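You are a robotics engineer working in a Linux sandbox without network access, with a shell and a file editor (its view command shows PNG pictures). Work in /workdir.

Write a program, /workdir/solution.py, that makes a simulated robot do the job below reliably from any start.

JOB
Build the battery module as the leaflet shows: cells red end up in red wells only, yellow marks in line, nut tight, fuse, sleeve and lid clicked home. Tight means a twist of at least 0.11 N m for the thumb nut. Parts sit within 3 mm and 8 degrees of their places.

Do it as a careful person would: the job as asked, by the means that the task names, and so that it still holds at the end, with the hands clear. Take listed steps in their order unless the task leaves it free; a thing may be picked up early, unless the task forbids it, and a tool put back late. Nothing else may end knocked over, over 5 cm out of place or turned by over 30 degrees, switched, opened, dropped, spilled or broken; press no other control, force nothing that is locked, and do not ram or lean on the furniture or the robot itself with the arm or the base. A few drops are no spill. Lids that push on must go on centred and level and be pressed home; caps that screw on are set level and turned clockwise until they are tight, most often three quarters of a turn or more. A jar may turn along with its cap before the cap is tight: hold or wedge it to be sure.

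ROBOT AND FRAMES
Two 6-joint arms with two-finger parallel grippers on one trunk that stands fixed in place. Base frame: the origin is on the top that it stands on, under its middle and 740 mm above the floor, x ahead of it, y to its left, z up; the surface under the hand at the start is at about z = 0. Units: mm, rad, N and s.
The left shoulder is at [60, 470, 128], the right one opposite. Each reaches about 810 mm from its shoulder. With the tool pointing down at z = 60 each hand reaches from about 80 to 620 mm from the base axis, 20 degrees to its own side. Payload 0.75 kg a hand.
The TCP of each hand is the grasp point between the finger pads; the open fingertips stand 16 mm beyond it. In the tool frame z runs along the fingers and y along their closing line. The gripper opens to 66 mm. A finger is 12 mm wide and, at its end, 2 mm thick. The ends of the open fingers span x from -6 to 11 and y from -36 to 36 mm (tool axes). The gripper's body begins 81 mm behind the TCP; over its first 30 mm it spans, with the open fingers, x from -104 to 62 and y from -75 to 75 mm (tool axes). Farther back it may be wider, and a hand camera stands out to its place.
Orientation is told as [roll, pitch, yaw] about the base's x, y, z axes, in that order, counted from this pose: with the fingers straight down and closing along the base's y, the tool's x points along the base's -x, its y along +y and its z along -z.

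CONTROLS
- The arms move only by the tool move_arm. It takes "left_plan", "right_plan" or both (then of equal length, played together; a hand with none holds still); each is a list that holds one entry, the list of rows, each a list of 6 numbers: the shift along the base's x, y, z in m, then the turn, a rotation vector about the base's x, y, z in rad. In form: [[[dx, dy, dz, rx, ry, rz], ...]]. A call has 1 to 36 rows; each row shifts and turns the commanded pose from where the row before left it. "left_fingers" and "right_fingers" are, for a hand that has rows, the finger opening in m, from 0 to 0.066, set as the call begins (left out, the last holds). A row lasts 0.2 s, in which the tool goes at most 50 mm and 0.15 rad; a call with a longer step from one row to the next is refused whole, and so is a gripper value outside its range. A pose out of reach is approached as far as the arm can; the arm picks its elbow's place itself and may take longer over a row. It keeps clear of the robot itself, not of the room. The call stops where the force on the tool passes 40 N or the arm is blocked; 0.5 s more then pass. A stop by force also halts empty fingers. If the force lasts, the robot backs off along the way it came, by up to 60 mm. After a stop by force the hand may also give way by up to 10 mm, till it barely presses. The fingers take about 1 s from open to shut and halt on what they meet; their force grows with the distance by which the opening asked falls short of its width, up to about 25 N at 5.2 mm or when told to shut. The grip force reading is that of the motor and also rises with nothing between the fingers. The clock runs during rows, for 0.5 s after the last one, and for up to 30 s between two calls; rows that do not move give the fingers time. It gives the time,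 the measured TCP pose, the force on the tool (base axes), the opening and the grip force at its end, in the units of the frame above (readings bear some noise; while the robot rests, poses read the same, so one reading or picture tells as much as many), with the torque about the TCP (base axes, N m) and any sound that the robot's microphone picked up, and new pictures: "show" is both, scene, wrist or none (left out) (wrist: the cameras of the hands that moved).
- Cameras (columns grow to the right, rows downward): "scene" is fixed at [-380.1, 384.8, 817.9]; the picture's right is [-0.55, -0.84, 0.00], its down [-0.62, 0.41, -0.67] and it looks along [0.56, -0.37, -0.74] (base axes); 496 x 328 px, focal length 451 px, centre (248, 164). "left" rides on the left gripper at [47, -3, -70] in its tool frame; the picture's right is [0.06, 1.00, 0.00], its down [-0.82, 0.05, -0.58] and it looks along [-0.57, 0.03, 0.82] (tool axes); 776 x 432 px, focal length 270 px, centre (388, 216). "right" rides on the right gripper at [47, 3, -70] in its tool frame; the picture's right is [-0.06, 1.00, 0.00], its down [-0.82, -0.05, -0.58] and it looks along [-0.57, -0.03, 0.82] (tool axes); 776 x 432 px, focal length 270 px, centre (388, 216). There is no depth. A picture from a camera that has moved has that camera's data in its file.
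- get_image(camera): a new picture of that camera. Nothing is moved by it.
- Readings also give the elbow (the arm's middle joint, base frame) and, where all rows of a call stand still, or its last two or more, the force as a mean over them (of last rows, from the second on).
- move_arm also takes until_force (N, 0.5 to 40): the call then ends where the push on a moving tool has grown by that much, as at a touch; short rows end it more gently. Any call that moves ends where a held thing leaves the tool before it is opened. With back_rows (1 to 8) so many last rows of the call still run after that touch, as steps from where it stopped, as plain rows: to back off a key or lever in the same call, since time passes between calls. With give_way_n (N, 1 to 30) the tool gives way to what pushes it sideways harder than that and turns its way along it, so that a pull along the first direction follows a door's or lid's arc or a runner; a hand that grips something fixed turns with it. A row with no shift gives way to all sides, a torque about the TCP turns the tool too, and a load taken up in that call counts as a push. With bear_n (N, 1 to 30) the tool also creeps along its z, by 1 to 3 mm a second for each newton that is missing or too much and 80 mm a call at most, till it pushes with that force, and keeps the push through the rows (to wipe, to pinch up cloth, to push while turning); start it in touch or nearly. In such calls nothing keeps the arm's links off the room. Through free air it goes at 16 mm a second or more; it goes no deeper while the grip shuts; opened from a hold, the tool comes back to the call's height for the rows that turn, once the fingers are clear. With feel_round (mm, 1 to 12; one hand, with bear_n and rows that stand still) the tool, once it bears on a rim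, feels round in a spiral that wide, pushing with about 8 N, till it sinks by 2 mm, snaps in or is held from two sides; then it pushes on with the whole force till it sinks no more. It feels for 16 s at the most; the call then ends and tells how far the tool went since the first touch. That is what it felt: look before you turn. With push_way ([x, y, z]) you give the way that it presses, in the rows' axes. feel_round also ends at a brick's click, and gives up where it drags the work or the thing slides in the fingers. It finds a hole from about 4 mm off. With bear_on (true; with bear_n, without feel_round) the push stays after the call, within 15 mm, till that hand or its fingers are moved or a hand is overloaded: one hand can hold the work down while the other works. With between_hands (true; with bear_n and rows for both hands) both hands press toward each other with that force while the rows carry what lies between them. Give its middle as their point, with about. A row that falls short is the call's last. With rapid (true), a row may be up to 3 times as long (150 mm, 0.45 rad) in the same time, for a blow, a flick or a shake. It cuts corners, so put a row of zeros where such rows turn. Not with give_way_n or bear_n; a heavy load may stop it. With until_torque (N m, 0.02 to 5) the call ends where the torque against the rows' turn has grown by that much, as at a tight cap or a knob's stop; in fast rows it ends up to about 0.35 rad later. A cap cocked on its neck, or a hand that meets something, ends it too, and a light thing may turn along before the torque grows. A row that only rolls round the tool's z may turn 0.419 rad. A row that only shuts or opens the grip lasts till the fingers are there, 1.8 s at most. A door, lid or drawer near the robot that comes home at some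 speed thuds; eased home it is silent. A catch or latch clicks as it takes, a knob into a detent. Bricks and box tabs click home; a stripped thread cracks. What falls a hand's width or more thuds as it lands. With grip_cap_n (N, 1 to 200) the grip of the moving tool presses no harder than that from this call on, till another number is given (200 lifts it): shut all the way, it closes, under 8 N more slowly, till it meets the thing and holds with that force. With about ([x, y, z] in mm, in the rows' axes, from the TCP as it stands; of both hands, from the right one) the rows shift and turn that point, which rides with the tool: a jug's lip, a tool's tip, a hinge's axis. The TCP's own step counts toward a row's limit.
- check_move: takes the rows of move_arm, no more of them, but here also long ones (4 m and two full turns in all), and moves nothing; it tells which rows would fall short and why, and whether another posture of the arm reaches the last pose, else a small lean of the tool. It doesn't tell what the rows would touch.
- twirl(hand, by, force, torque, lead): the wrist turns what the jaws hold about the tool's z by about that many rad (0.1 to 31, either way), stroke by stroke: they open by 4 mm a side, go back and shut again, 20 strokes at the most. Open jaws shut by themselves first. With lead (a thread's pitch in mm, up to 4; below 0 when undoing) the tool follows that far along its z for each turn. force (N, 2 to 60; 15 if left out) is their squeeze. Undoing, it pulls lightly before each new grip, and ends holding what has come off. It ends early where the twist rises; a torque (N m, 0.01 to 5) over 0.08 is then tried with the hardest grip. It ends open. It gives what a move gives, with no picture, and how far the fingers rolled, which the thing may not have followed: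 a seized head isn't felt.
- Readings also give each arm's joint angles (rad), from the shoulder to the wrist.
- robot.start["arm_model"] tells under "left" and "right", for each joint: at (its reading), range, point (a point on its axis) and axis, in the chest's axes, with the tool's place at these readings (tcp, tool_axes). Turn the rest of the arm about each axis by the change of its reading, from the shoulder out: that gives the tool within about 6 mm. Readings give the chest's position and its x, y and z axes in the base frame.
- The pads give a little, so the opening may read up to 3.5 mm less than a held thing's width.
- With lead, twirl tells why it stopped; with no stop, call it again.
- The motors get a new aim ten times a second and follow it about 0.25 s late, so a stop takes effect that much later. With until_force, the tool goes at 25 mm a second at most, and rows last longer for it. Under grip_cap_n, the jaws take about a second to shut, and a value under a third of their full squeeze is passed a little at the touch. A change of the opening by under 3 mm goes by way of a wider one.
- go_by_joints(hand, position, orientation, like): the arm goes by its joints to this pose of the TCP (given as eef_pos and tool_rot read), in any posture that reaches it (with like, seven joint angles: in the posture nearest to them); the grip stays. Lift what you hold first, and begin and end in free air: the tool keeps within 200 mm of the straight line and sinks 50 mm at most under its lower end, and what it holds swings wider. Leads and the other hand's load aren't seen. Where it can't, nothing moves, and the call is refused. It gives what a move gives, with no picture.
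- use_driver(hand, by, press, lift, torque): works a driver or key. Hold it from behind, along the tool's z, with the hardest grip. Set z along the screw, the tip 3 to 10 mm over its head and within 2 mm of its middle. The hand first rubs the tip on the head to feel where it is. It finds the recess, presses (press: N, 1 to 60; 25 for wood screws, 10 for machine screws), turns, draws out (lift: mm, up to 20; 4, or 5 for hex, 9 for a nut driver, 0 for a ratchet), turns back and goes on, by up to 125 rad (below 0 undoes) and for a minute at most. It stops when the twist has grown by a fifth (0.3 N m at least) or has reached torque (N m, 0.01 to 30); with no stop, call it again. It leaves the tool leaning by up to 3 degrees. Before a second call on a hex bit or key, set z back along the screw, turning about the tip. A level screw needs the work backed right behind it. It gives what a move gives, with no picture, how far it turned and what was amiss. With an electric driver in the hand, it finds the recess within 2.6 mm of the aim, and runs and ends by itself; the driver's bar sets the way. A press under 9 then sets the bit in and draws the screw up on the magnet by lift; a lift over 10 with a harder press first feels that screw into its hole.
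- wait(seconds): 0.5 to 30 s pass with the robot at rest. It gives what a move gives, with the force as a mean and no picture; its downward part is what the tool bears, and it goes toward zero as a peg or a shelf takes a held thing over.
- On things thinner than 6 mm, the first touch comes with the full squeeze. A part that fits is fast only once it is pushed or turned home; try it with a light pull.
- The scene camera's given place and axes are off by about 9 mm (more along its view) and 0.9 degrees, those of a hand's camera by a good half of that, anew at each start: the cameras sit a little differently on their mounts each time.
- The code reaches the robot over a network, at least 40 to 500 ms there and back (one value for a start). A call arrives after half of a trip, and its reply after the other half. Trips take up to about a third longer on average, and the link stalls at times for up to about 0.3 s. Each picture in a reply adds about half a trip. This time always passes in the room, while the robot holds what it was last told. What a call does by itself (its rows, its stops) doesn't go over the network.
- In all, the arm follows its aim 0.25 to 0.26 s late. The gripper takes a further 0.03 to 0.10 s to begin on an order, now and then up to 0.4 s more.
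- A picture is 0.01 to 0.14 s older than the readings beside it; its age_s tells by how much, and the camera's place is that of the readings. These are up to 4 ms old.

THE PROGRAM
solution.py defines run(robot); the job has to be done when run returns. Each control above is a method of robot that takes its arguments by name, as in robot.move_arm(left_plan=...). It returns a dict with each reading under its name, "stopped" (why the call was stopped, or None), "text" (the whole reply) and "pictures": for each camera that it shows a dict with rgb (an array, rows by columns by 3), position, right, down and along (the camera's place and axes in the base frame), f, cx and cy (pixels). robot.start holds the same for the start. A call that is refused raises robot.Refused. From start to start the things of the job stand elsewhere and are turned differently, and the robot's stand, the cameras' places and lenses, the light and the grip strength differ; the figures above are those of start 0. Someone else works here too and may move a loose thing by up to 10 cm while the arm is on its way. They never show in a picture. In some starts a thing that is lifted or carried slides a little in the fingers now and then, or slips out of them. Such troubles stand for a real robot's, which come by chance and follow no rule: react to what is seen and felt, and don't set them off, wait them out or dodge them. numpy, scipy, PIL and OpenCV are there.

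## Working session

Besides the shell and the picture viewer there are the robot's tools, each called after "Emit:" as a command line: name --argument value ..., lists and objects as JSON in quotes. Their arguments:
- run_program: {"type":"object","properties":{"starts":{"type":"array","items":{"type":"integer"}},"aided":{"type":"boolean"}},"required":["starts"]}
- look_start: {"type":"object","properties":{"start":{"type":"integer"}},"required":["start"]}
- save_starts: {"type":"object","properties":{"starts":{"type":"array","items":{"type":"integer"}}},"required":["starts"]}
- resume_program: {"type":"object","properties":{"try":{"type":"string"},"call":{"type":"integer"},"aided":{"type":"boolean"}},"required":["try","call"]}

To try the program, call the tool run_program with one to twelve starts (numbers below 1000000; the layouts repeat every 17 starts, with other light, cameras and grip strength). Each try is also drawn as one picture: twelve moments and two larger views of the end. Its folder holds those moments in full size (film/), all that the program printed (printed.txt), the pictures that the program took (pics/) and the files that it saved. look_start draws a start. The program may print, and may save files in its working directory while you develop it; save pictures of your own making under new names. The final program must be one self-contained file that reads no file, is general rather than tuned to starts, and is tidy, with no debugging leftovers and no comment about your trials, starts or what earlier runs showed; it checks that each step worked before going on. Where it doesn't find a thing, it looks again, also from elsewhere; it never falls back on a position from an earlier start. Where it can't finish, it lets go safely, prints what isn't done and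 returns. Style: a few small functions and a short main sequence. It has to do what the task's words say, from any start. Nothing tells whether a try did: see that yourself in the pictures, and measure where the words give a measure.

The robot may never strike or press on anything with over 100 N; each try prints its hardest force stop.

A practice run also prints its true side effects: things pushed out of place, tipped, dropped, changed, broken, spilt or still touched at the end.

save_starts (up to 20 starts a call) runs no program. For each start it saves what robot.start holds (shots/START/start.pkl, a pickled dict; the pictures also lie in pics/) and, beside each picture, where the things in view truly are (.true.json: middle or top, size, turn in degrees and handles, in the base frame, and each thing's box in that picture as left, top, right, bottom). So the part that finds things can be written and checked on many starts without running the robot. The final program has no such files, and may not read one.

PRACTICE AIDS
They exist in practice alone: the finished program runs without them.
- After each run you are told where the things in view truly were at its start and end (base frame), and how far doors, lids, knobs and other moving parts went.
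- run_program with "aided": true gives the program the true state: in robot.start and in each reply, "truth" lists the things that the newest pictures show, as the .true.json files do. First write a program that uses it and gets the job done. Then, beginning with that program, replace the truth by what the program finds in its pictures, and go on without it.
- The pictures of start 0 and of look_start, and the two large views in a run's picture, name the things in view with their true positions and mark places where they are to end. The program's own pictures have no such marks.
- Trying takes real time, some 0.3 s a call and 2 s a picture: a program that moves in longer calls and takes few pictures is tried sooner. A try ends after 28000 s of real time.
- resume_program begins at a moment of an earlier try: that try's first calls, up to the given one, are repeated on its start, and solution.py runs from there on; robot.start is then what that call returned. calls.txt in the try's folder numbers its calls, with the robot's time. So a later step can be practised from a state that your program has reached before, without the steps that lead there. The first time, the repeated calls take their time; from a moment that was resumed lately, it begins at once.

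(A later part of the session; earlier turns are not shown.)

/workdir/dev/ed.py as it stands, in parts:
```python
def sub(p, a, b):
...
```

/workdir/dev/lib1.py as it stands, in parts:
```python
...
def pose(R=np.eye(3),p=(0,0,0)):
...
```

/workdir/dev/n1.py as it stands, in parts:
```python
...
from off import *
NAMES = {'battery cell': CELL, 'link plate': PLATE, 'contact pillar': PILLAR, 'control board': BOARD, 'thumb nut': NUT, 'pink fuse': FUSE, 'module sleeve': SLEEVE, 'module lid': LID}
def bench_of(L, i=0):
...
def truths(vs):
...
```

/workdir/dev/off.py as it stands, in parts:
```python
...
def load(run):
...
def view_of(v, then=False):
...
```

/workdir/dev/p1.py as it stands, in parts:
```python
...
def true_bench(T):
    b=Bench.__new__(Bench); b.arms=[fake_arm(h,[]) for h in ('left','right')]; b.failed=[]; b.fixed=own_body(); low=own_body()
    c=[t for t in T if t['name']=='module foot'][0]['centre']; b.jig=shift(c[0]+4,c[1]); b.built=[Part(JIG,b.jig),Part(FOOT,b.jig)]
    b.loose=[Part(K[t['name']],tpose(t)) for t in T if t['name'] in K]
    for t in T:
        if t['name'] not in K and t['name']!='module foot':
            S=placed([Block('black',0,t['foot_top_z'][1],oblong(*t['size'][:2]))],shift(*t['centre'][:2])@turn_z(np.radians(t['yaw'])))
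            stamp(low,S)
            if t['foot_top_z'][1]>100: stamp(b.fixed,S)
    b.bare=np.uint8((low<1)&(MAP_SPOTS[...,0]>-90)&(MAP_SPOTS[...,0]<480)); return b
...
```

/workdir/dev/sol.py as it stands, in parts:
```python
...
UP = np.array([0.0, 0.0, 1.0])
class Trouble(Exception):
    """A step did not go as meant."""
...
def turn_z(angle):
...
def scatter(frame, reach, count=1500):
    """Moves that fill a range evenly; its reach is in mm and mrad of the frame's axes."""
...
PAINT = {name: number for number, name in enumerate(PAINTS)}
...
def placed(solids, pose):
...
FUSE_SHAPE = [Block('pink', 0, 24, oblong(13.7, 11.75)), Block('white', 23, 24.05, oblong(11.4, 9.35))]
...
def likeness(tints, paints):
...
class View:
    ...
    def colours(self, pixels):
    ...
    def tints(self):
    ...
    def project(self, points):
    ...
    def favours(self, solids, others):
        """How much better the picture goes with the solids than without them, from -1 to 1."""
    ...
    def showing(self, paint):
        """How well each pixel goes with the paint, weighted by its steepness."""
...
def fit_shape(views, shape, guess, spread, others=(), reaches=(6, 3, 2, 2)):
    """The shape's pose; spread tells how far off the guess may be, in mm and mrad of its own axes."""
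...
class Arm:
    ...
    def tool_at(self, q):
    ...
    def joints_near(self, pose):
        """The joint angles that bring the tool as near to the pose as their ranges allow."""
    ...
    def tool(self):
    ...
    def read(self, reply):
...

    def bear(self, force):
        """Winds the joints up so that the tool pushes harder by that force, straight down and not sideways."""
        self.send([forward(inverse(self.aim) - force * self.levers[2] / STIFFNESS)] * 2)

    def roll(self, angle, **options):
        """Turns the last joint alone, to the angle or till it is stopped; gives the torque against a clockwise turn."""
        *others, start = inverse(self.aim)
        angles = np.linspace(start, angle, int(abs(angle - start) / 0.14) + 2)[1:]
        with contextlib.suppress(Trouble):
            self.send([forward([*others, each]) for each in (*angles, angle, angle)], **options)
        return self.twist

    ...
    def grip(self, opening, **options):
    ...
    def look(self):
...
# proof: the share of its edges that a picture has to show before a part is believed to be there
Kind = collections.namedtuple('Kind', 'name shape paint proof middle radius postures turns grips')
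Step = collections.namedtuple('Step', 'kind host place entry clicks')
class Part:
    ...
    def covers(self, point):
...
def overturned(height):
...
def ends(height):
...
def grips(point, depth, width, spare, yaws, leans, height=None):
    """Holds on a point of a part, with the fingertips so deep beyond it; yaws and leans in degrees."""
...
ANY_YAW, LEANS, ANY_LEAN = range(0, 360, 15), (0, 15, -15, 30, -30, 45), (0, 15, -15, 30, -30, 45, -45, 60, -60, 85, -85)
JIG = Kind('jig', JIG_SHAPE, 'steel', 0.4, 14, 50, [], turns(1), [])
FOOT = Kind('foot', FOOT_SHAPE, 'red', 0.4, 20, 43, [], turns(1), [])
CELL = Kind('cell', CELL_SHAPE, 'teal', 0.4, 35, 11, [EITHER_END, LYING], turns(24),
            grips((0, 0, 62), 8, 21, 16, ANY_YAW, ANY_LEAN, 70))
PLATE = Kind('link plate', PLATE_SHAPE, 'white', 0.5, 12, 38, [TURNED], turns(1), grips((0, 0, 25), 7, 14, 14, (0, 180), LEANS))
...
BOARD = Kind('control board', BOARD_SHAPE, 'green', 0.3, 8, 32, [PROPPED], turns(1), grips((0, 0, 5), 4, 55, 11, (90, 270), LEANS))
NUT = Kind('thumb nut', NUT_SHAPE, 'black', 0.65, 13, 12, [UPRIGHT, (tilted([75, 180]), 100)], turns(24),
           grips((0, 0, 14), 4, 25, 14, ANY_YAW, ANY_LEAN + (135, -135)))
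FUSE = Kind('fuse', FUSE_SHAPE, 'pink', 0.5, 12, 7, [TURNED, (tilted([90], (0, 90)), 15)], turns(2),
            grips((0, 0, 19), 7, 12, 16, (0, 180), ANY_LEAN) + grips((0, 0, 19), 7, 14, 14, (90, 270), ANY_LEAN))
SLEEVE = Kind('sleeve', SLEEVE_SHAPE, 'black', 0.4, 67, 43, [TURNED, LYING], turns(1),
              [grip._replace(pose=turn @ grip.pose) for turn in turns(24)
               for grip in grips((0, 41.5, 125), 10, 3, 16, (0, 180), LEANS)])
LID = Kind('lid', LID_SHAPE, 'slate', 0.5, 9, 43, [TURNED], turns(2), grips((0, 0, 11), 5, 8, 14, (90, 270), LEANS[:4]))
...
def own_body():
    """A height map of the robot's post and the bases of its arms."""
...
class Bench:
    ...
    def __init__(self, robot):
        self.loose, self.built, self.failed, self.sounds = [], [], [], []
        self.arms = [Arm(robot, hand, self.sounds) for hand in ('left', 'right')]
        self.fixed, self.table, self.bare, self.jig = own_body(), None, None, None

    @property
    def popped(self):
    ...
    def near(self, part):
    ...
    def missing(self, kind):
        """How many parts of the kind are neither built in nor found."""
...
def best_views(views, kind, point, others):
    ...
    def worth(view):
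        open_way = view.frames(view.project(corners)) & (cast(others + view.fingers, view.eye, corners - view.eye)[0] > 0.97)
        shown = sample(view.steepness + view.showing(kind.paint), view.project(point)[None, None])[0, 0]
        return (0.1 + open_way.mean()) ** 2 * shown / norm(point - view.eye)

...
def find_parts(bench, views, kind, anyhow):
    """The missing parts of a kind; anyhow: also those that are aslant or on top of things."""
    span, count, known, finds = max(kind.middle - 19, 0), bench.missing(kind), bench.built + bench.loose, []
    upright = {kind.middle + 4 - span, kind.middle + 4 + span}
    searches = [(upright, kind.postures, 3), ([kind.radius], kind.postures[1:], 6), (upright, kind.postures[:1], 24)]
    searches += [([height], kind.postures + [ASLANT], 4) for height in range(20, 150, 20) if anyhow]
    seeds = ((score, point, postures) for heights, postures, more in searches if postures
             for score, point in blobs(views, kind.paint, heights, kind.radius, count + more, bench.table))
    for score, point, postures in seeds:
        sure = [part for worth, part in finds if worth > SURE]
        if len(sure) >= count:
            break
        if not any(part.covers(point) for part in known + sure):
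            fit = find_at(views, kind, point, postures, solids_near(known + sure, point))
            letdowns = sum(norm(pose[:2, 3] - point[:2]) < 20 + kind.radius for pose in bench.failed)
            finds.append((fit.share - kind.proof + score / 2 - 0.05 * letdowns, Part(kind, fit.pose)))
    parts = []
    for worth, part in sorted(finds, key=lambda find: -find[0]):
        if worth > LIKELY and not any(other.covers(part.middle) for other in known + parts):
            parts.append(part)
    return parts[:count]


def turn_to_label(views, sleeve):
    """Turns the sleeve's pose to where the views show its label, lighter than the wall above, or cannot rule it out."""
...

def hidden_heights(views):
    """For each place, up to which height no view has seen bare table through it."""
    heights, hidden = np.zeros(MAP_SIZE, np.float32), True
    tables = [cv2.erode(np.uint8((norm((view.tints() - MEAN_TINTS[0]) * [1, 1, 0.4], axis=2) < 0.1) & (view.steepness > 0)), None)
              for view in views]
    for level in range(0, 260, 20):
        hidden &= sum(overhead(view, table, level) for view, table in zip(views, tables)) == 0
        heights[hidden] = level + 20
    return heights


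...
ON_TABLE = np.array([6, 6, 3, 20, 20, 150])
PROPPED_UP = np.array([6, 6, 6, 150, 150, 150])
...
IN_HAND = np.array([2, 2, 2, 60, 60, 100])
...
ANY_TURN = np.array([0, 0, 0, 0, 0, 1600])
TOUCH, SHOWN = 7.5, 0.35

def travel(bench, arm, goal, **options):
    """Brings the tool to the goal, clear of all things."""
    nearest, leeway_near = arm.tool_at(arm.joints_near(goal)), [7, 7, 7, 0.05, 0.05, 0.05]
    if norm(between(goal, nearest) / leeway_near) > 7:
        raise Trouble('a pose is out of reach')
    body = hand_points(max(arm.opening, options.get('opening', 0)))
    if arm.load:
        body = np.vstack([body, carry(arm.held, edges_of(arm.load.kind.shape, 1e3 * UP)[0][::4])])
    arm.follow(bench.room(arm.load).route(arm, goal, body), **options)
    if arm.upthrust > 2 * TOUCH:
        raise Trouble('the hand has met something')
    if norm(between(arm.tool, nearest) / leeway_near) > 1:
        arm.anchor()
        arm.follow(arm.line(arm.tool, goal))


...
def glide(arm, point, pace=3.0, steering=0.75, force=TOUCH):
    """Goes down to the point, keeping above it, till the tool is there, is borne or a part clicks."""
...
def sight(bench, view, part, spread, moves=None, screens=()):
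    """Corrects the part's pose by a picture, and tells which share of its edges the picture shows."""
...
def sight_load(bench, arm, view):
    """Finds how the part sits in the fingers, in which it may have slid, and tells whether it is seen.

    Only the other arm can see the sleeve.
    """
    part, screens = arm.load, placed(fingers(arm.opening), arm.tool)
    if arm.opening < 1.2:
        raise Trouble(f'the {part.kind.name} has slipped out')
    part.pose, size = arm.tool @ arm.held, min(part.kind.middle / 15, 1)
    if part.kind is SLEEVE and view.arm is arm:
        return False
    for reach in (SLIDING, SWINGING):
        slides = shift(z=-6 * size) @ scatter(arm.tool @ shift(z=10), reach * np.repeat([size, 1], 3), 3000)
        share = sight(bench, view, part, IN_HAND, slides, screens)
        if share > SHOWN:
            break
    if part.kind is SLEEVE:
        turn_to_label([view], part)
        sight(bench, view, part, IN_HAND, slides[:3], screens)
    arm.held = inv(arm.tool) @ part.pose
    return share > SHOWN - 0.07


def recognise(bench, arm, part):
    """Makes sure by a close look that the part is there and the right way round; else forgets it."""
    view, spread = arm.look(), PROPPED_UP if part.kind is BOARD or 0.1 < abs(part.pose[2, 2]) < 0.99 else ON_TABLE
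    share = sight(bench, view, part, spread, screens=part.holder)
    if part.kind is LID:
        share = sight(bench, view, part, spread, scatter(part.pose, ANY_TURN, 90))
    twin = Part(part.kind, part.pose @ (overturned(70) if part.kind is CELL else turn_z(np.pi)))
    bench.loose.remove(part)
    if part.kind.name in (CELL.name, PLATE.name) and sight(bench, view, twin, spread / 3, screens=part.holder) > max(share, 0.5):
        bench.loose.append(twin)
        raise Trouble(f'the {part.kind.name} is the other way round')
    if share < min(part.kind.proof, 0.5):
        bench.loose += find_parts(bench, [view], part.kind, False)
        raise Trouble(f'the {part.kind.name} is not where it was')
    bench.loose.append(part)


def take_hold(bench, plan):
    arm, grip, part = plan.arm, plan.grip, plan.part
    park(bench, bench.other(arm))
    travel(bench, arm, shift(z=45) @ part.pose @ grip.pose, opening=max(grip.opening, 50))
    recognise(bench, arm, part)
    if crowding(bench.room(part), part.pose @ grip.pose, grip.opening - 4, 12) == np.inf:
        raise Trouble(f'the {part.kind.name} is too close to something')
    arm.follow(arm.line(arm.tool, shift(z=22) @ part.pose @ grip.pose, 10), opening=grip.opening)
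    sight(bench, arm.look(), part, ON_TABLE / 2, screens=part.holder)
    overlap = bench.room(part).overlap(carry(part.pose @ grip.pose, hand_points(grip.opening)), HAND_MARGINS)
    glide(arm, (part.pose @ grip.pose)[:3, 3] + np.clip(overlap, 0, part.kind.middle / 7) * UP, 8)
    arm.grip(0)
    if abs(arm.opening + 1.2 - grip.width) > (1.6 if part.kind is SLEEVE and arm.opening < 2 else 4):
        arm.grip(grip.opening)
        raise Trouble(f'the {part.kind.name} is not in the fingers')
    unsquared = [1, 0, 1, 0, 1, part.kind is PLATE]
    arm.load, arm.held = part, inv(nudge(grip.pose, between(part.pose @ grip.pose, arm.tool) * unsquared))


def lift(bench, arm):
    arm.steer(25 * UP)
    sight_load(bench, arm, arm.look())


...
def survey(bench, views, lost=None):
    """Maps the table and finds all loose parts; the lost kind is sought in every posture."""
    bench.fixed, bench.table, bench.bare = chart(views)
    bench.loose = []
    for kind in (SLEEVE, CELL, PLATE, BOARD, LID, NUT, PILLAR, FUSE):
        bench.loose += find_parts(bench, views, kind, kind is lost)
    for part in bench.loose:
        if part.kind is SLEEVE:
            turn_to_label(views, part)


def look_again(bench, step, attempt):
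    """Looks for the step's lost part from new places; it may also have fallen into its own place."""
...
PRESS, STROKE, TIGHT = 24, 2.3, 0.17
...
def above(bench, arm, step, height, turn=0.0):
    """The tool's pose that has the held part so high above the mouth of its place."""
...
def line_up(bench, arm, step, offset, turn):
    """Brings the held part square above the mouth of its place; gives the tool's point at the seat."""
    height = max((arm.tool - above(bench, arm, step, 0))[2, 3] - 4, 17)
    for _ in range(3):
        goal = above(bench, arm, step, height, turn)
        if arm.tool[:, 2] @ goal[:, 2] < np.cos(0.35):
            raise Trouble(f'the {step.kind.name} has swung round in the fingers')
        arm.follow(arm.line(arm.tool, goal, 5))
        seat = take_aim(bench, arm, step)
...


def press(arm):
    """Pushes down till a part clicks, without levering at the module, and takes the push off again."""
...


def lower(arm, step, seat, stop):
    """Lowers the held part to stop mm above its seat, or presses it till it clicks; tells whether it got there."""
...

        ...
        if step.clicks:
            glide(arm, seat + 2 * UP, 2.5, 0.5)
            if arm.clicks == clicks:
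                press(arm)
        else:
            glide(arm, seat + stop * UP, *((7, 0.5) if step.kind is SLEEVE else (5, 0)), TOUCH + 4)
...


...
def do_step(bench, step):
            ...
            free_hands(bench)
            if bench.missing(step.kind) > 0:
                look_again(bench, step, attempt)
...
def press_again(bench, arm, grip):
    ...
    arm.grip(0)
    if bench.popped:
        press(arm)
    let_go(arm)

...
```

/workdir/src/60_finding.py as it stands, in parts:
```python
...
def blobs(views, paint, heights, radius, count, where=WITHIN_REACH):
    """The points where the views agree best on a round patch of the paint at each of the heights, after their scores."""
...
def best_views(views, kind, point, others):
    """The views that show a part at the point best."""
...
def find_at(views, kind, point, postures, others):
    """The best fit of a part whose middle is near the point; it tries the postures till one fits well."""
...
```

View /workdir/tmp/a.png

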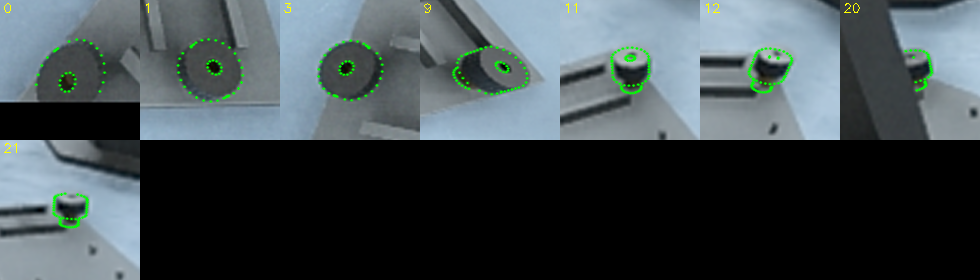

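```bash
cd /workdir/dev && sed -n '1,22p' ../src/60_finding.py; cat > s6.py <<'EOF'
"""rank of the true nut among seeds, for variants"""
from n1 import *
def plain(w): return likeness(w.tints(), PAINT['black']) ** 2
def level(w): return np.exp(w.tints()[..., 2] / 0.3) - 15
VAR = dict(old=(plain, 17), old22=(plain, 22),
           dark=(lambda w: np.sqrt(plain(w)) * np.clip((85 - level(w)) / 50, 0, 1), 22),
           dark2=(lambda w: np.sqrt(plain(w)) * np.clip((70 - level(w)) / 35, 0, 1), 22),
           dark3=(lambda w: plain(w) * np.clip((85 - level(w)) / 50, 0, 1), 17))
for run in sys.argv[1:]:
    L = load(run); b = bench_of(L); vs = [v for v in L['views'] if v['tag'] == 'cal']; V = [view_of(v) for v in vs]; T = truths(vs)
    t = next(t for t in T if t['name'] == 'thumb nut'); ft = next(t for t in T if t['name'] == 'module foot'); P = np.array(t['centre']); P[:2] += b.jig[:2, 3] - ft['centre'][:2] - [4, 0]
    f = find_at(V, NUT, P + [0, 0, 3], NUT.postures, []); P = f.pose[:3, 3]
    known = [p for p in b.built + b.loose if p.kind in (JIG, FOOT, SLEEVE, CELL, PLATE, BOARD, LID)]; out = []
    w = best_views(V, NUT, P + [0, 0, 13], [])[0]; col = w.colours(w.project(P + [[7, 0, 20], [-7, 0, 20], [0, 7, 20]])[None])[0].mean()
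    for name, (fn, h) in VAR.items():
        for w in V: w.shown = {'black': np.uint8(255 * fn(w))}
        S = [(s, p) for s, p in blobs(V, 'black', [h], 12, 30, b.table) if not any(k.covers(p) for k in known)]
        r = next((i for i, (s, p) in enumerate(S) if norm(p[:2] - P[:2]) < 9), None)
        out.append(f'{name} ' + ('--     ' if r is None else f'{r:2}({S[r][0]:.2f})'.replace('0.', '.')))
    print(run[-2:], f'z{P[2]:3.0f} {f.share:.2f} c{col:3.0f}', *out, flush=True)
EOF
(python s6.py $(ls ../runs | grep -E '^052') > /tmp/o1 & python s6.py $(ls ../runs | grep -E '^028') > /tmp/o2; wait); cat /tmp/o1 /tmp/o2
```

```text
# ---------------------------------------------------------------- finding things

LANDMARK = JIG_SHAPE + FOOT_SHAPE
UNCALIBRATED = np.array([20, 20, 20, 100, 100, 100])
FOOT_SCATTER = np.array([16, 16, 0, 0, 0, 170])
SURE, LIKELY = 0.5, 0.2
MAP_SPOTS = MAP_CORNER + MAP_STEP * np.moveaxis(np.indices(MAP_SIZE), 0, -1)
WITHIN_REACH = np.float32(np.hypot(MAP_SPOTS[..., 0] - 60, np.abs(MAP_SPOTS[..., 1]) - 470) < 680)


def overhead(view, image, height):
    """An image of the view as it lies on the map, if all that it shows is at that height."""
    plane = [[0, MAP_STEP, MAP_CORNER[0]], [MAP_STEP, 0, MAP_CORNER[1]], [0, 0, height], [0, 0, 1]]
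    lens = np.c_[view.focal * np.eye(3, 2), [*view.centre, 1]]
    return cv2.warpPerspective(image, lens @ inv(view.camera)[:3] @ plane, MAP_SIZE[::-1].tolist(),
                               flags=cv2.WARP_INVERSE_MAP | cv2.INTER_LINEAR)


def blobs(views, paint, heights, radius, count, where=WITHIN_REACH):
    """The points where the views agree best on a round patch of the paint at each of the heights, after their scores."""
64 z  1 0.87 c 37 old  0(.54) old22  0(.53) dark  1(.56) dark2  1(.54) dark3  4(.49)
65 z -0 0.96 c 36 old  0(.55) old22  0(.56) dark  0(.66) dark2  2(.65) dark3  0(.58)
66 z  9 0.95 c 41 old --      old22 22(.36) dark --      dark2  2(.58) dark3  4(.46)
67 z -0 0.95 c 38 old  0(.55) old22  1(.52) dark  3(.51) dark2  4(.47) dark3  1(.50)
68 z  1 0.74 c 54 old  0(.53) old22  1(.52) dark  2(.55) dark2  5(.52) dark3  1(.52)
69 z -1 0.93 c 68 old  0(.68) old22  0(.65) dark  2(.61) dark2  2(.57) dark3  0(.61)
70 z  1 0.97 c 69 old  0(.51) old22  1(.50) dark  6(.49) dark2 10(.47) dark3  8(.47)
71 z  1 0.94 c 32 old  0(.53) old22  0(.55) dark  0(.69) dark2  0(.69) dark3  0(.57)
72 z -0 0.96 c 37 old  0(.57) old22  0(.57) dark  1(.62) dark2  1(.60) dark3  2(.55)
73 z  1 0.96 c 74 old  1(.48) old22  1(.48) dark --      dark2 --      dark3 --     
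74 z -2 0.95 c 62 old  1(.50) old22  0(.50) dark  1(.53) dark2  1(.51) dark3  5(.47)
75 z -2 0.97 c 35 old  0(.65) old22  0(.63) dark  0(.66) dark2  0(.65) dark3  0(.61)
52 z  1 0.96 c 65 old  0(.62) old22  0(.58) dark  2(.56) dark2  2(.53) dark3  0(.58)
53 z  0 0.97 c 59 old  1(.47) old22  1(.47) dark  6(.49) dark2  8(.48) dark3  9(.44)
54 z  0 0.96 c 38 old  0(.66) old22  0(.67) dark  0(.76) dark2  0(.76) dark3  0(.69)
55 z -1 0.94 c 37 old  0(.59) old22  0(.58) dark  1(.61) dark2  1(.60) dark3  0(.56)
56 z  1 0.95 c 82 old  1(.47) old22  0(.47) dark --      dark2 --      dark3 --     
57 z  0 0.95 c 60 old  0(.58) old22  0(.57) dark  1(.57) dark2  1(.55) dark3  0(.52)
58 z -1 0.97 c 68 old  0(.56) old22  1(.54) dark  1(.59) dark2  2(.58) dark3  5(.52)
59 z  1 0.97 c 39 old  0(.60) old22  0(.59) dark  0(.69) dark2  1(.68) dark3  0(.62)
60 z -0 0.93 c 73 old  0(.57) old22  0(.56) dark  6(.50) dark2 12(.45) dark3  1(.51)
61 z -1 0.97 c 31 old  1(.54) old22  0(.53) dark  1(.62) dark2  2(.61) dark3  0(.55)
62 z -2 0.97 c 35 old  0(.63) old22  0(.63) dark  0(.73) dark2  0(.73) dark3  0(.66)
63 z -1 0.95 c 39 old  1(.49) old22  2(.47) dark  0(.63) dark2  1(.64) dark3  0(.55)
```

```bash
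cd /workdir/dev && python3 - <<'EOF'
s = open('s6.py').read()
a, b = s.index('VAR = '), s.index('for run in')
s = s[:a] + "dk = lambda w: likeness(w.tints(), PAINT['dark']) ** 2\nVAR = dict(d17=(dk, 17), d25=(dk, 25))\n" + s[b:]
s = s.replace("vs = [v for v in L['views'] if v['tag'] == 'cal']; V = [view_of(v) for v in vs]; T = truths(vs)", "vs = [v for v in L['views'] if v['tag'] == 'cal']; T = truths(vs); vs = L['views'][int(a):int(a) + 23] if a else vs; V = [view_of(v) for v in vs]").replace("    L = load(run)", "    run, _, a = run.partition(':'); L = load(run)")
open('s6.py', 'w').write(s)
EOF
(python s6.py 052_start66 052_start66:{102,136,159,182,205} 052_start{64,65,67} > /tmp/o1 & python s6.py 052_start{68,69,70,71,72,73} $(ls ../runs | grep -E '^02[3-7]_start(15|32|49)$') > /tmp/o2; wait); cat /tmp/o1 /tmp/o2;  python - <<'EOF'
import json, glob
for s in range(17):
    T = {}
    for f in glob.glob(f'/workdir/shots/{s}/pics/*.true.json') + glob.glob(f'/workdir/shots/{s}/*.true.json'):
        d = json.load(open(f)); d = d if isinstance(d, list) else d.get('things') or d.get('truth') or list(d.values())[0]
        for t in d:
            if t['name'] == 'thumb nut': T[1] = t['centre'][2]
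    print(s, T.get(1), end='; ')
EOF
```

```text
66 z  9 0.95 c 41 d17  0(.46) d25 --     
66 z  8 0.94 c 40 d17  2(.45) d25  2(.41)
66 z  8 0.96 c 39 d17  1(.47) d25  2(.41)
66 z  8 0.97 c 40 d17  1(.47) d25 18(.29)
66 z  8 0.94 c 44 d17  2(.45) d25  2(.37)
66 z  8 0.96 c 38 d17  2(.46) d25  2(.39)
64 z  1 0.87 c 37 d17  0(.47) d25  0(.46)
65 z -0 0.96 c 36 d17  0(.54) d25  0(.52)
67 z -0 0.95 c 38 d17  0(.48) d25  1(.45)
68 z  1 0.74 c 54 d17  0(.50) d25  0(.44)
69 z -1 0.93 c 68 d17  0(.44) d25  3(.41)
70 z  1 0.97 c 69 d17  0(.46) d25  2(.43)
71 z  1 0.94 c 32 d17  0(.60) d25  0(.61)
72 z -0 0.96 c 37 d17  0(.55) d25  0(.52)
73 z  1 0.96 c 74 d17 --      d25 --     
32 z  9 0.83 c 42 d17  0(.41) d25 --     
0 None; 1 10.0; 2 10.0; 3 10.0; 4 10.0; 5 10.0; 6 10.0; 7 10.0; 8 10.0; 9 10.0; 10 10.0; 11 10.0; 12 10.0; 13 10.0; 14 10.0; 15 18.0; 16 10.0; Traceback (most recent call last):
  File "/workdir/dev/s6.py", line 8, in <module>
    run, _, a = run.partition(':'); L = load(run); b = bench_of(L); vs = [v for v in L['views'] if v['tag'] == 'cal']; T = truths(vs); vs = L['views'][int(a):int(a) + 23] if a else vs; V = [view_of(v) for v in vs]
                                        ~~~~^^^^^
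  File "/workdir/dev/off.py", line 13, in load
    L = pickle.load(open(f'/workdir/runs/{run}/log.pkl', 'rb')); L['arms'] = {h: fake_arm(h, e) for h, e in L['errors'].items()}
                    ~~~~^^^^^^^^^^^^^^^^^^^^^^^^^^^^^^^^^^^^^^
FileNotFoundError: [Errno 2] No such file or directory: '/workdir/runs/026_start32/log.pkl'
```

```bash
cd /workdir/dev && grep -n STIFFNESS ../src/*.py | cut -c1-140; awk '/== step 9/{p=1} /== step 10/{p=0} p' ../runs/052_start64/notes.txt | grep -v 'fit JIG' | cut -c1-130 | grep -v -E 'glide|travel' | head -32; python - <<'EOF'
import pickle
L = pickle.load(open('/workdir/runs/052_start64/log.pkl', 'rb')); last = None
for i, v in enumerate(L['views']):
    t = [(t['centre'], t['tilt']) for t in v['truth'] if t['name'] == 'contact pillar']
    if v['tag'] == '9' and t != last: print(i, v['call'], t); last = t
print(L['errors']['right'].round())
EOF
grep -E -A1 'PLAN 47[0-4]' ../runs/052_start68/notes.txt | cut -c1-150
```

```text
../src/10_geometry.py:95:STIFFNESS = np.array([43, 265, 227, 78, 37, 10]) * 1000
../src/40_arm.py:148:        self.send([forward(inverse(self.aim) - force * self.levers[2] / STIFFNESS)] * 2)
== step 9 pillar 383
PLAN 383 1.0 0s right pillar build [ 212. -120.   21.    0.   -0.  -62.] [ 259.   -1.  120.    0.    0. -180.]
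    v93 fit PILLAR 0.81 n38 [ 212.4 -120.4    0.2    0.3   -0.    -1.7] d [0.4 0.  0.4 3.9 0.9 0. ]
  386 r take_hold  [ 214.9 -108.6   57.8    3.     1.7  -60.5] F [-1.9  2.1 19.6] w 25.8  
    v94 fit PILLAR 0.87 n40 [ 212.4 -120.8    0.4    0.3    0.    -1.7] d [ 0.  -0.4  0.2  0.3  1.5  0. ]
  388 r grip       [ 214.9 -108.3   57.5    3.1    1.7  -60.3] F [-2.3  1.9 21.4] w 0.0  
  389 r grip       [ 214.7 -108.4   57.4    3.1    1.7  -60.3] F [-2.9  2.9 20.6] w 25.8  
TROUBLE 389 the pillar is not in the fingers
PLAN 389 1.4 0s right pillar build [ 212. -123.   21.    0.  -15.   73.] [261.  -2. 120.  -0. -15. 150.]
    v95 fit PILLAR 0.85 n41 [ 211.2 -121.8   -0.4   -0.    -0.1   -1.7] d [-1.2 -1.1 -0.7 -5.4 -1.9 -0. ]
  392 r take_hold  [ 217.5 -115.    59.2   -1.3  -18.4   74.3] F [-5.1 -5.9 26.5] w 25.8  
    v96 fit PILLAR 0.81 n39 [ 211.  -122.4    0.1   -0.1    0.    -1.7] d [-0.2 -0.5  0.5 -1.3  1.4  0. ]
  394 r grip       [ 217.4 -115.1   59.2   -1.3  -18.3   74.4] F [-6.8 -8.6 25.5] w 0.0  
  395 r grip       [ 217.4 -115.2   59.2   -1.3  -18.3   74.4] F [-5.8 -7.3 25.6] w 25.8  
TROUBLE 395 the pillar is not in the fingers
PLAN 395 1.8 0s right pillar build [ 211. -122.   21.   -0.    0.   28.] [ 259.   -1.  120.    0.    0. -180.]
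    v97 fit PILLAR 0.77 n36 [ 211.4 -120.7    0.1   -0.     0.2   -1.7] d [ 0.4  1.7 -0.   1.7  3.1  0. ]
  398 r take_hold  [ 212.7 -118.2   41.     0.1   -0.2   28.6] F [0.1 1.9 2.3] w 25.8  
    v98 fit PILLAR 0.79 n37 [ 211.2 -120.7    0.5    0.1    0.3   -1.7] d [-0.2 -0.   0.4  1.   2.   0. ]
  402 r grip       [ 215.  -116.1   34.2    1.    -2.1   29.2] F [ 1.3  4.5 11.9] w 0.0  
  403 r grip       [ 214.9 -116.2   34.1    1.1   -2.2   29.3] F [ 0.1  5.2 12.9] w 25.8  
TROUBLE 403 the pillar is not in the fingers
PLAN 403 2.7 0s right pillar build [ 213. -123.   21.    0.  -15.  118.] [261.  -2. 120.  -0. -15. 150.]
    v99 fit PILLAR 0.92 n44 [ 212.1 -122.5    0.3    0.2   -0.2   -1.7] d [ 1.  -1.8 -0.3  2.8 -8.8  0. ]
  406 r take_hold  [ 221.1 -112.4   63.8   -4.3  -17.   120.2] F [-3.7 -2.7 28.4] w 25.8  
    v100 fit PILLAR 0.89 n42 [ 212.  -123.     0.3    0.2   -0.2   -1.7] d [-0.2 -0.5  0.1  0.  -0.5 -0. ]
  408 r grip       [ 221.1 -112.    63.8   -4.5  -17.2  120.3] F [-3.8 -3.5 29.3] w 0.0  
  409 r grip       [ 221.4 -111.8   63.5   -4.8  -17.3  120.3] F [-1.4  0.1 28.3] w 25.8  
TROUBLE 409 the pillar is not in the fingers
PLAN 409 2.3 0s right pillar build [ 212. -123.   21.   -0.    0. -152.] [259.  -1. 120.  -0.  -0.   0.]
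    v101 fit PILLAR 0.85 n40 [ 212.3 -121.5   -0.1    0.2   -0.3   -1.7] d [ 0.3  1.6 -0.4 -0.3 -1.8 -0. ]
  412 r take_hold  [ 213.2 -120.6   41.8    0.1    0.5 -151. ] F [0.8 0.8 4.1] w 25.8  
93 385 [([210.0, -120.0, 8.0], 0)]
95 391 [([214.0, -2.0, 107.0], 0), ([210.0, -120.0, 8.0], 0)]
97 397 [([210.0, -120.0, 8.0], 0)]
99 405 [([214.0, -2.0, 107.0], 0), ([210.0, -120.0, 8.0], 0)]
100 407 [([210.0, -120.0, 8.0], 0)]
103 419 [([210.0, -122.0, 33.0], 2)]
104 422 [([214.0, -2.0, 107.0], 0), ([258.0, -2.0, 157.0], 2)]
105 424 [([214.0, -2.0, 107.0], 0), ([259.0, 0.0, 154.0], 2)]
106 428 [([214.0, -2.0, 107.0], 0), ([257.0, -2.0, 140.0], 2)]
107 445 [([214.0, -1.0, 107.0], 0), ([258.0, -1.0, 107.0], 0)]
[  0.   2.  -1.   2.  -9.   1.   1.  -8.  -1.  21. -24.  -3.   0.  -2.
  -1.  -0.  13.]
PLAN 470 5.3 0s right thumb nut build [ 132. -330.   27.   -0.   -0.   92.] [244. -49. 155.  -0.  -0.  60.]
  471 r travel     [ 134.6 -328.9   66.3    0.1    0.2   92.3] F [ 2.1 -0.2  3.6] w 50.0  
--
PLAN 472 5.4 0s right thumb nut build [ 133. -334.   29.   -0.   -0.   32.] [244. -49. 155.  -0.  -0.  90.]
  473 r travel     [ 134.5 -333.9   85.    -0.3    0.1   32.5] F [0.4 0.2 3.4] w 50.0  {'right hand out of reach, approached as far as the arm can': "
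--
PLAN 473 6.1 0s right thumb nut build [ 133. -334.   29.   -0.   -0.   32.] [244. -49. 155.   0.  -0.  30.]
  474 r travel     [ 132.2 -334.4   88.5   -0.5    0.5   31.3] F [-0.1  0.9  3.9] w 50.0  {'right hand out of reach, approached as far as the arm can'
--
PLAN 474 4.7 1s right thumb nut RELAY [ 135. -331.   29.   -0.   15.   62.] [ 152. -201.   26.   -0.   15.   90.]
  475 r travel     [ 134.3 -333.1   71.5   -0.2   15.1   61.7] F [-0.3  1.   4.6] w 50.0  
```

```bash
cd /workdir/dev && cat > s7.py <<'EOF'
"""things that moved on the table while they were not the step's part"""
import pickle, sys, numpy as np, os
ORDER = {'link plate': (7,), 'control board': (10,), 'thumb nut': (11,), 'pink fuse': (12,), 'module sleeve': (13,), 'module lid': (14,)}
for run in sys.argv[1:]:
    if not os.path.exists(f'/workdir/runs/{run}/log.pkl'): continue
    L = pickle.load(open(f'/workdir/runs/{run}/log.pkl', 'rb')); last = {}; out = []; first = {}
    for v in L['views']:
        step = -1 if v['tag'] == 'cal' else int(v['tag']); first.setdefault(step, v['call'])
        for t in v['truth'] or []:
            n = t['name']
            if n in ORDER and (step < ORDER[n][0] or v['call'] == first.get(ORDER[n][0])):
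                if n in last and np.linalg.norm(np.subtract(t['centre'], last[n][0])) > 15: out.append(f"{n.split()[-1]} {np.linalg.norm(np.subtract(t['centre'], last[n][0])):.0f}mm calls {last[n][1]}-{v['call']} step {step}")
                last[n] = t['centre'], v['call']
    if out: print(run, *out)
EOF
python s7.py $(ls ../runs | grep -E '^(02[5-8]|052)')
```

```text
025_start18 plate 74mm calls 346-348 step 7
025_start28 sleeve 25mm calls 549-555 step 12 sleeve 305mm calls 555-557 step 12 sleeve 29mm calls 557-568 step 12
025_start32 sleeve 29mm calls 475-481 step 11 sleeve 276mm calls 481-483 step 11 sleeve 34mm calls 483-498 step 11
027_start29 plate 83mm calls 322-325 step 7
027_start31 sleeve 26mm calls 573-579 step 12 sleeve 232mm calls 579-581 step 12 sleeve 30mm calls 581-592 step 12
027_start45 sleeve 26mm calls 563-570 step 12 sleeve 144mm calls 570-572 step 12 sleeve 32mm calls 572-584 step 12
028_start56 fuse 22mm calls 670-676 step 9 fuse 283mm calls 676-678 step 9 fuse 30mm calls 678-690 step 9
028_start61 plate 78mm calls 319-321 step 7
052_start64 sleeve 67mm calls 48-50 step -1
052_start65 sleeve 27mm calls 572-578 step 12 sleeve 105mm calls 578-580 step 12 sleeve 31mm calls 580-595 step 12
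052_start70 plate 92mm calls 302-304 step 7
```

```bash
cd /workdir/dev && grep -E '^  (4[5-9]|5[0-9]) ' ../runs/052_start64/notes.txt | cut -c1-120; python - <<'EOF'
import pickle
L = pickle.load(open('/workdir/runs/052_start64/log.pkl', 'rb')); last = None
for i, v in enumerate(L['views']):
    t = [(t['centre'], t['yaw'], t['tilt']) for t in v['truth'] if t['name'] == 'module sleeve']
    if t and t != last and i < 128: print(i, v['call'], t); last = t
for r in ('052_start70', '028_start61', '027_start29', '025_start18'):
    L = pickle.load(open(f'/workdir/runs/{r}/log.pkl', 'rb')); last = None; n = 0
    for i, v in enumerate(L['views']):
        t = [(t['centre'], t['yaw'], t['tilt']) for t in v['truth'] if t['name'] == 'link plate']
        if t and t != last and n < 2: print(r, v['call'], t); last = t; n += 1
EOF
grep -c 'not where it was' ../runs/{028,052}_*/notes.txt | sed 's/.*start//; s/.notes.txt//' | tr '\n' ' '
```

```text
  45 l glance     [300.6 450.1 250.2  -0.1 -17.   -0.1] F [ 4.7 -1.4  3.3] w 66.1  
  47 r glance     [ 138.4 -261.6  202.2   -0.3  -42.5   68.5] F [4.3 2.3 3.9] w 66.1  
  49 r glance     [ 311.1 -171.2  200.9    0.3  -31.1  113.9] F [-7.5 -3.9 -2.6] w 66.1  
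  51 r glance     [331.1 -58.8 203.5  -0.2 -17.3 154.3] F [-10.2 -11.8  -5.8] w 66.1  
  53 r glance     [231.4 -42.1 202.3   0.1  -0.1  68.4] F [ 6.6 13.3  4. ] w 66.1  
  55 r glance     [154.8  19.5 203.8   0.  -17.  -17.3] F [ -1.7 -15.6  -5.4] w 66.1  
  57 r glance     [ 201.4 -111.6  202.5   -0.1  -20.1   68.5] F [2.2 8.6 2.9] w 66.1  
  59 r glance     [ 299.8 -449.6  247.5   -0.1  -17.5    0.4] F [4.  0.1 2.9] w 66.1  
0 2 [([343.0, -171.0, 68.0], -108.0, 0)]
24 50 [([294.0, -126.0, 68.0], -105.0, 0)]
93 385 [([307.0, -131.0, 68.0], -104.0, 0)]
94 387 [([308.0, -127.0, 70.0], -104.0, 3)]
95 391 [([309.0, -131.0, 68.0], -104.0, 0)]
96 393 [([312.0, -126.0, 68.0], -104.0, 0)]
97 397 [([312.0, -125.0, 68.0], -104.0, 0)]
99 405 [([319.0, -124.0, 68.0], -104.0, 0)]
100 407 [([323.0, -118.0, 68.0], -104.0, 0)]
101 411 [([323.0, -119.0, 68.0], -104.0, 0)]
052_start70 2 [([166.0, 154.0, 25.0], 106.0, 0)]
052_start70 304 [([195.0, 241.0, 25.0], 109.0, 0)]
028_start61 2 [([116.0, 160.0, 25.0], -26.0, 0)]
028_start61 321 [([186.0, 195.0, 25.0], -42.0, 0)]
027_start29 2 [([143.0, -220.0, 25.0], 71.0, 0)]
027_start29 325 [([139.0, -137.0, 25.0], 77.0, 0)]
025_start18 2 [([238.0, -84.0, 25.0], -3.0, 0)]
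025_start18 348 [([165.0, -72.0, 25.0], -18.0, 0)]
52:4 53:0 54:0 55:0 56:1 57:0 58:0 59:0 60:0 61:1 62:1 63:0 64:1 65:0 66:1 67:0 68:0 69:0 70:1 71:1 72:0 73:0 74:0 75:0 
```

```bash
cd /workdir/dev && sed -n '88,97p' ../src/10_geometry.py; cat > /tmp/e4.py <<'EOF'
from ed import sub
def cut(name, start, end):
    import glob
    f = glob.glob(f'../src/{name}*')[0]; s = open(f).read(); a = s.index(start); b = s.index(end, a); open(f, 'w').write(s[:a] + s[b:])
# glide again for clicks
cut('40', '    def bear(', '    def roll(')
cut('90', 'def press(arm)', 'def lower')
sub('90', """            glide(arm, seat + 2 * UP, 2.5, 0.5)
            if arm.clicks == clicks:
                press(arm)
""", """            glide(arm, seat - 7 * UP, 4, 0.5, PRESS)
""")
sub('90', """    if bench.popped:
        press(arm)
""", """    if bench.popped:
        glide(arm, arm.tool[:3, 3] - 7 * UP, 2.5, 0.5, PRESS)
""")
# nut seeds
sub('50', "NUT_SHAPE, 'black', 0.65", "NUT_SHAPE, 'black dark', 0.65")
sub('50', "'name shape paint proof", "'name shape paints proof")
sub('60', "view.showing(kind.paint),", "view.showing(kind.paints.split()[0]),")
sub('60', """    seeds = ((score, point, postures) for heights, postures, more in searches if postures
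             for score, point in blobs(views, kind.paint,""", """    seeds = ((score, point, postures) for heights, postures, more in searches if postures for paint in kind.paints.split()
             for score, point in blobs(views, paint,""")
# fuse direction
sub('50', "grips((0, 0, 19), 7, 12, 16, (0, 180), ANY_LEAN) + grips((0, 0, 19), 7, 14, 14, (90, 270), ANY_LEAN))", "grips((0, 0, 19), 7, 12, 16, (0, 180), ANY_LEAN, 24) + grips((0, 0, 19), 7, 14, 14, (90, 270), ANY_LEAN, 24))")
sub('60', "def hidden_heights(", '''def is_overturned(views, fuse, others):
    """Whether the views show the fuse's white top at its other end."""
    votes = 0
    for view in views:
        fit = fit_shape([view], FUSE_SHAPE[:1], fuse.pose, np.array([3, 3, 3, 20, 20, 20]), others)
        if fit.share > 0.4:
            given, other = (view.favours(placed(FUSE_SHAPE, fit.pose @ end), others) for end in ends(24))
            votes += other - given
    return votes > 0.05


def hidden_heights(''')
sub('85', """            turn_to_label(views, part)
""", """            turn_to_label(views, part)
        if part.kind is FUSE and is_overturned(views, part, bench.near(part)):
            part.pose = part.pose @ overturned(24)
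""")
sub('85', "    bench.loose = []\n", "    bench.loose, bench.doubted = [], False\n")
s = open('../src/80_handling.py').read()
a, b = s.index('def recognise'), s.index('def take_hold')
open('../src/80_handling.py', 'w').write(s[:a] + '''def other_way_round(bench, view, part, share):
    """The part's pose with its ends exchanged, if the view shows it better so."""
    if part.kind is FUSE and is_overturned([view], part, bench.near(part)):
        return part.pose @ overturned(24)
    if part.kind is CELL or part.kind is PLATE:
        twin = Part(part.kind, part.pose @ (overturned(70) if part.kind is CELL else turn_z(np.pi)))
        if sight(bench, view, twin, ON_TABLE / 3, screens=part.holder) > max(share, 0.5):
            return twin.pose
    return None


def recognise(bench, arm, part):
    """Makes sure by a close look that the part is there and the right way round; else forgets it."""
    view, spread = arm.look(), PROPPED_UP if part.kind is BOARD or 0.1 < abs(part.pose[2, 2]) < 0.99 else ON_TABLE
    share = sight(bench, view, part, spread, screens=part.holder)
    if part.kind is LID:
        share = sight(bench, view, part, spread, scatter(part.pose, ANY_TURN, 90))
    bench.loose.remove(part)
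    turned = other_way_round(bench, view, part, share)
    if turned is not None:
        bench.loose.append(Part(part.kind, turned))
        raise Trouble(f'the {part.kind.name} is the other way round')
    if share < min(part.kind.proof, 0.5):
        bench.loose += [] if part.kind is SLEEVE else find_parts(bench, [view], part.kind, False)
        raise Trouble(f'the {part.kind.name} is not where it was')
    bench.loose.append(part)


''' + s[b:])
# bumps
sub('55', "        self.fixed, self.table, self.bare, self.jig = own_body(), None, None, None\n", "        self.fixed, self.table, self.bare, self.jig = own_body(), None, None, None\n        self.doubted = False\n")
sub('80', "def travel(bench", '''def stop_if_met(bench, met):
    """A hand that has met something stops, and things are no longer taken to be where they were seen."""
    if met:
        bench.doubted = True
        raise Trouble('the hand has met something')


def travel(bench''')
sub('80', """    if arm.upthrust > 2 * TOUCH:
        raise Trouble('the hand has met something')
    if norm""", """    stop_if_met(bench, arm.upthrust > 2 * TOUCH)
    if norm""")
sub('80', """    glide(arm, (part.pose @ grip.pose)[:3, 3] + np.clip(overlap, 0, part.kind.middle / 7) * UP, 8)
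""", """    point = (part.pose @ grip.pose)[:3, 3] + np.clip(overlap, 0, part.kind.middle / 7) * UP
    glide(arm, point, 8)
    stop_if_met(bench, arm.tool[2, 3] > point[2] + 8)
""")
sub('90', "if bench.missing(step.kind) > 0:", "if bench.doubted or bench.missing(step.kind) > 0:")
# sleeve
sub('80', "sight(bench, view, part, IN_HAND, slides[:3], screens)", "sight(bench, view, part, IN_HAND / [2, 2, 2, 4, 4, 1], np.eye(4)[None], screens)")
sub('90', """        goal = above(bench, arm, step, height, turn)
        if arm.tool[:, 2] @ goal[:, 2] < np.cos(0.35):
            raise Trouble(f'the {step.kind.name} has swung round in the fingers')
""", """        goal, lowest = above(bench, arm, step, height, turn), above(bench, arm, step, 12, turn)
        shortfall = ((arm.tool_at(arm.joints_near(lowest)) - lowest) @ arm.held)[:3, 3]
        if arm.tool[:, 2] @ goal[:, 2] < np.cos(0.35) or norm(shortfall) > 5:
            raise Trouble(f'the {step.kind.name} sits awkwardly in the fingers')
""")
sub('80', """            lift(bench, arm)
            room = bench.room(arm.load)""", """            with contextlib.suppress(Trouble):
                lift(bench, arm)
            room = bench.room(arm.load)""")
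EOF
PYTHONPATH=. python3 /tmp/e4.py; cat > s8.py <<'EOF'
from n1 import *
src = open('sol.py').read(); exec(src[src.index('def is_overturned'):src.index('def hidden_heights')].replace('votes > 0.05', 'votes'))
for run in sys.argv[1:]:
    L = load(run); b = bench_of(L); vs = [v for v in L['views'] if v['tag'] == 'cal']; V = [view_of(v) for v in vs]
    p = next((p for p in b.loose if p.kind is FUSE), None)
    if p: print(run, f'tilt {np.degrees(np.arccos(p.pose[2, 2])):.0f} survey {is_overturned(V, p, b.near(p)):.2f} close', *[f"{is_overturned([view_of(v, True)], Part(FUSE, v['fits'][0][2]), []):.2f}" for v in L['views'] if v['fits'] and v['fits'][0][0] == 'FUSE' and v['opening'] > 48])
EOF
python s8.py $(ls -d ../runs/*_start{18,35,52,69}/log.pkl | cut -d/ -f3) 052_start{64,65,67,68,70,71,73,75}
```

```text
# ---------------------------------------------------------------- kinematics

UPPER_ARM, FOREARM, HAND, CRANK = 305.9, 300.0, 199.75, 0.1959
JOINT_LOW = np.array([-2.9, -1.5, 0.52, -2.6, 0.25, -2.92])
JOINT_HIGH = np.array([2.9, 1.15, 2.75, 2.6, 2.12, 2.92])
FRICTION_BAND = np.array([4.4, 11.2, 5.9, 2.0, 1.5, 4.0]) / 1000
STIFFNESS = np.array([43, 265, 227, 78, 37, 10]) * 1000
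MILLI = np.array([1, 1, 1, 1e-3, 1e-3, 1e-3])

024_start18 tilt 90 survey -0.06 close
025_start18 tilt 90 survey -0.10 close 0.00 -0.15
027_start35 tilt 90 survey -0.16 close -0.00 -0.21
028_start52 tilt 90 survey -0.38 close -0.00 -0.21
052_start69 tilt 90 survey 0.37 close 0.02 0.27 0.27 0.35 0.35
052_start64 tilt 0 survey -1.73 close -0.16
052_start65 tilt 1 survey -1.79 close -0.13 -0.27
052_start67 tilt 0 survey -1.20 close -0.21
052_start68 tilt 0 survey -1.21 close -0.19
052_start70 tilt 0 survey -1.01 close -0.21
052_start71 tilt 0 survey -2.51 close -0.22 -0.25
052_start73 tilt 0 survey -2.02 close -0.26
052_start75 tilt 0 survey -1.01 close -0.34
```

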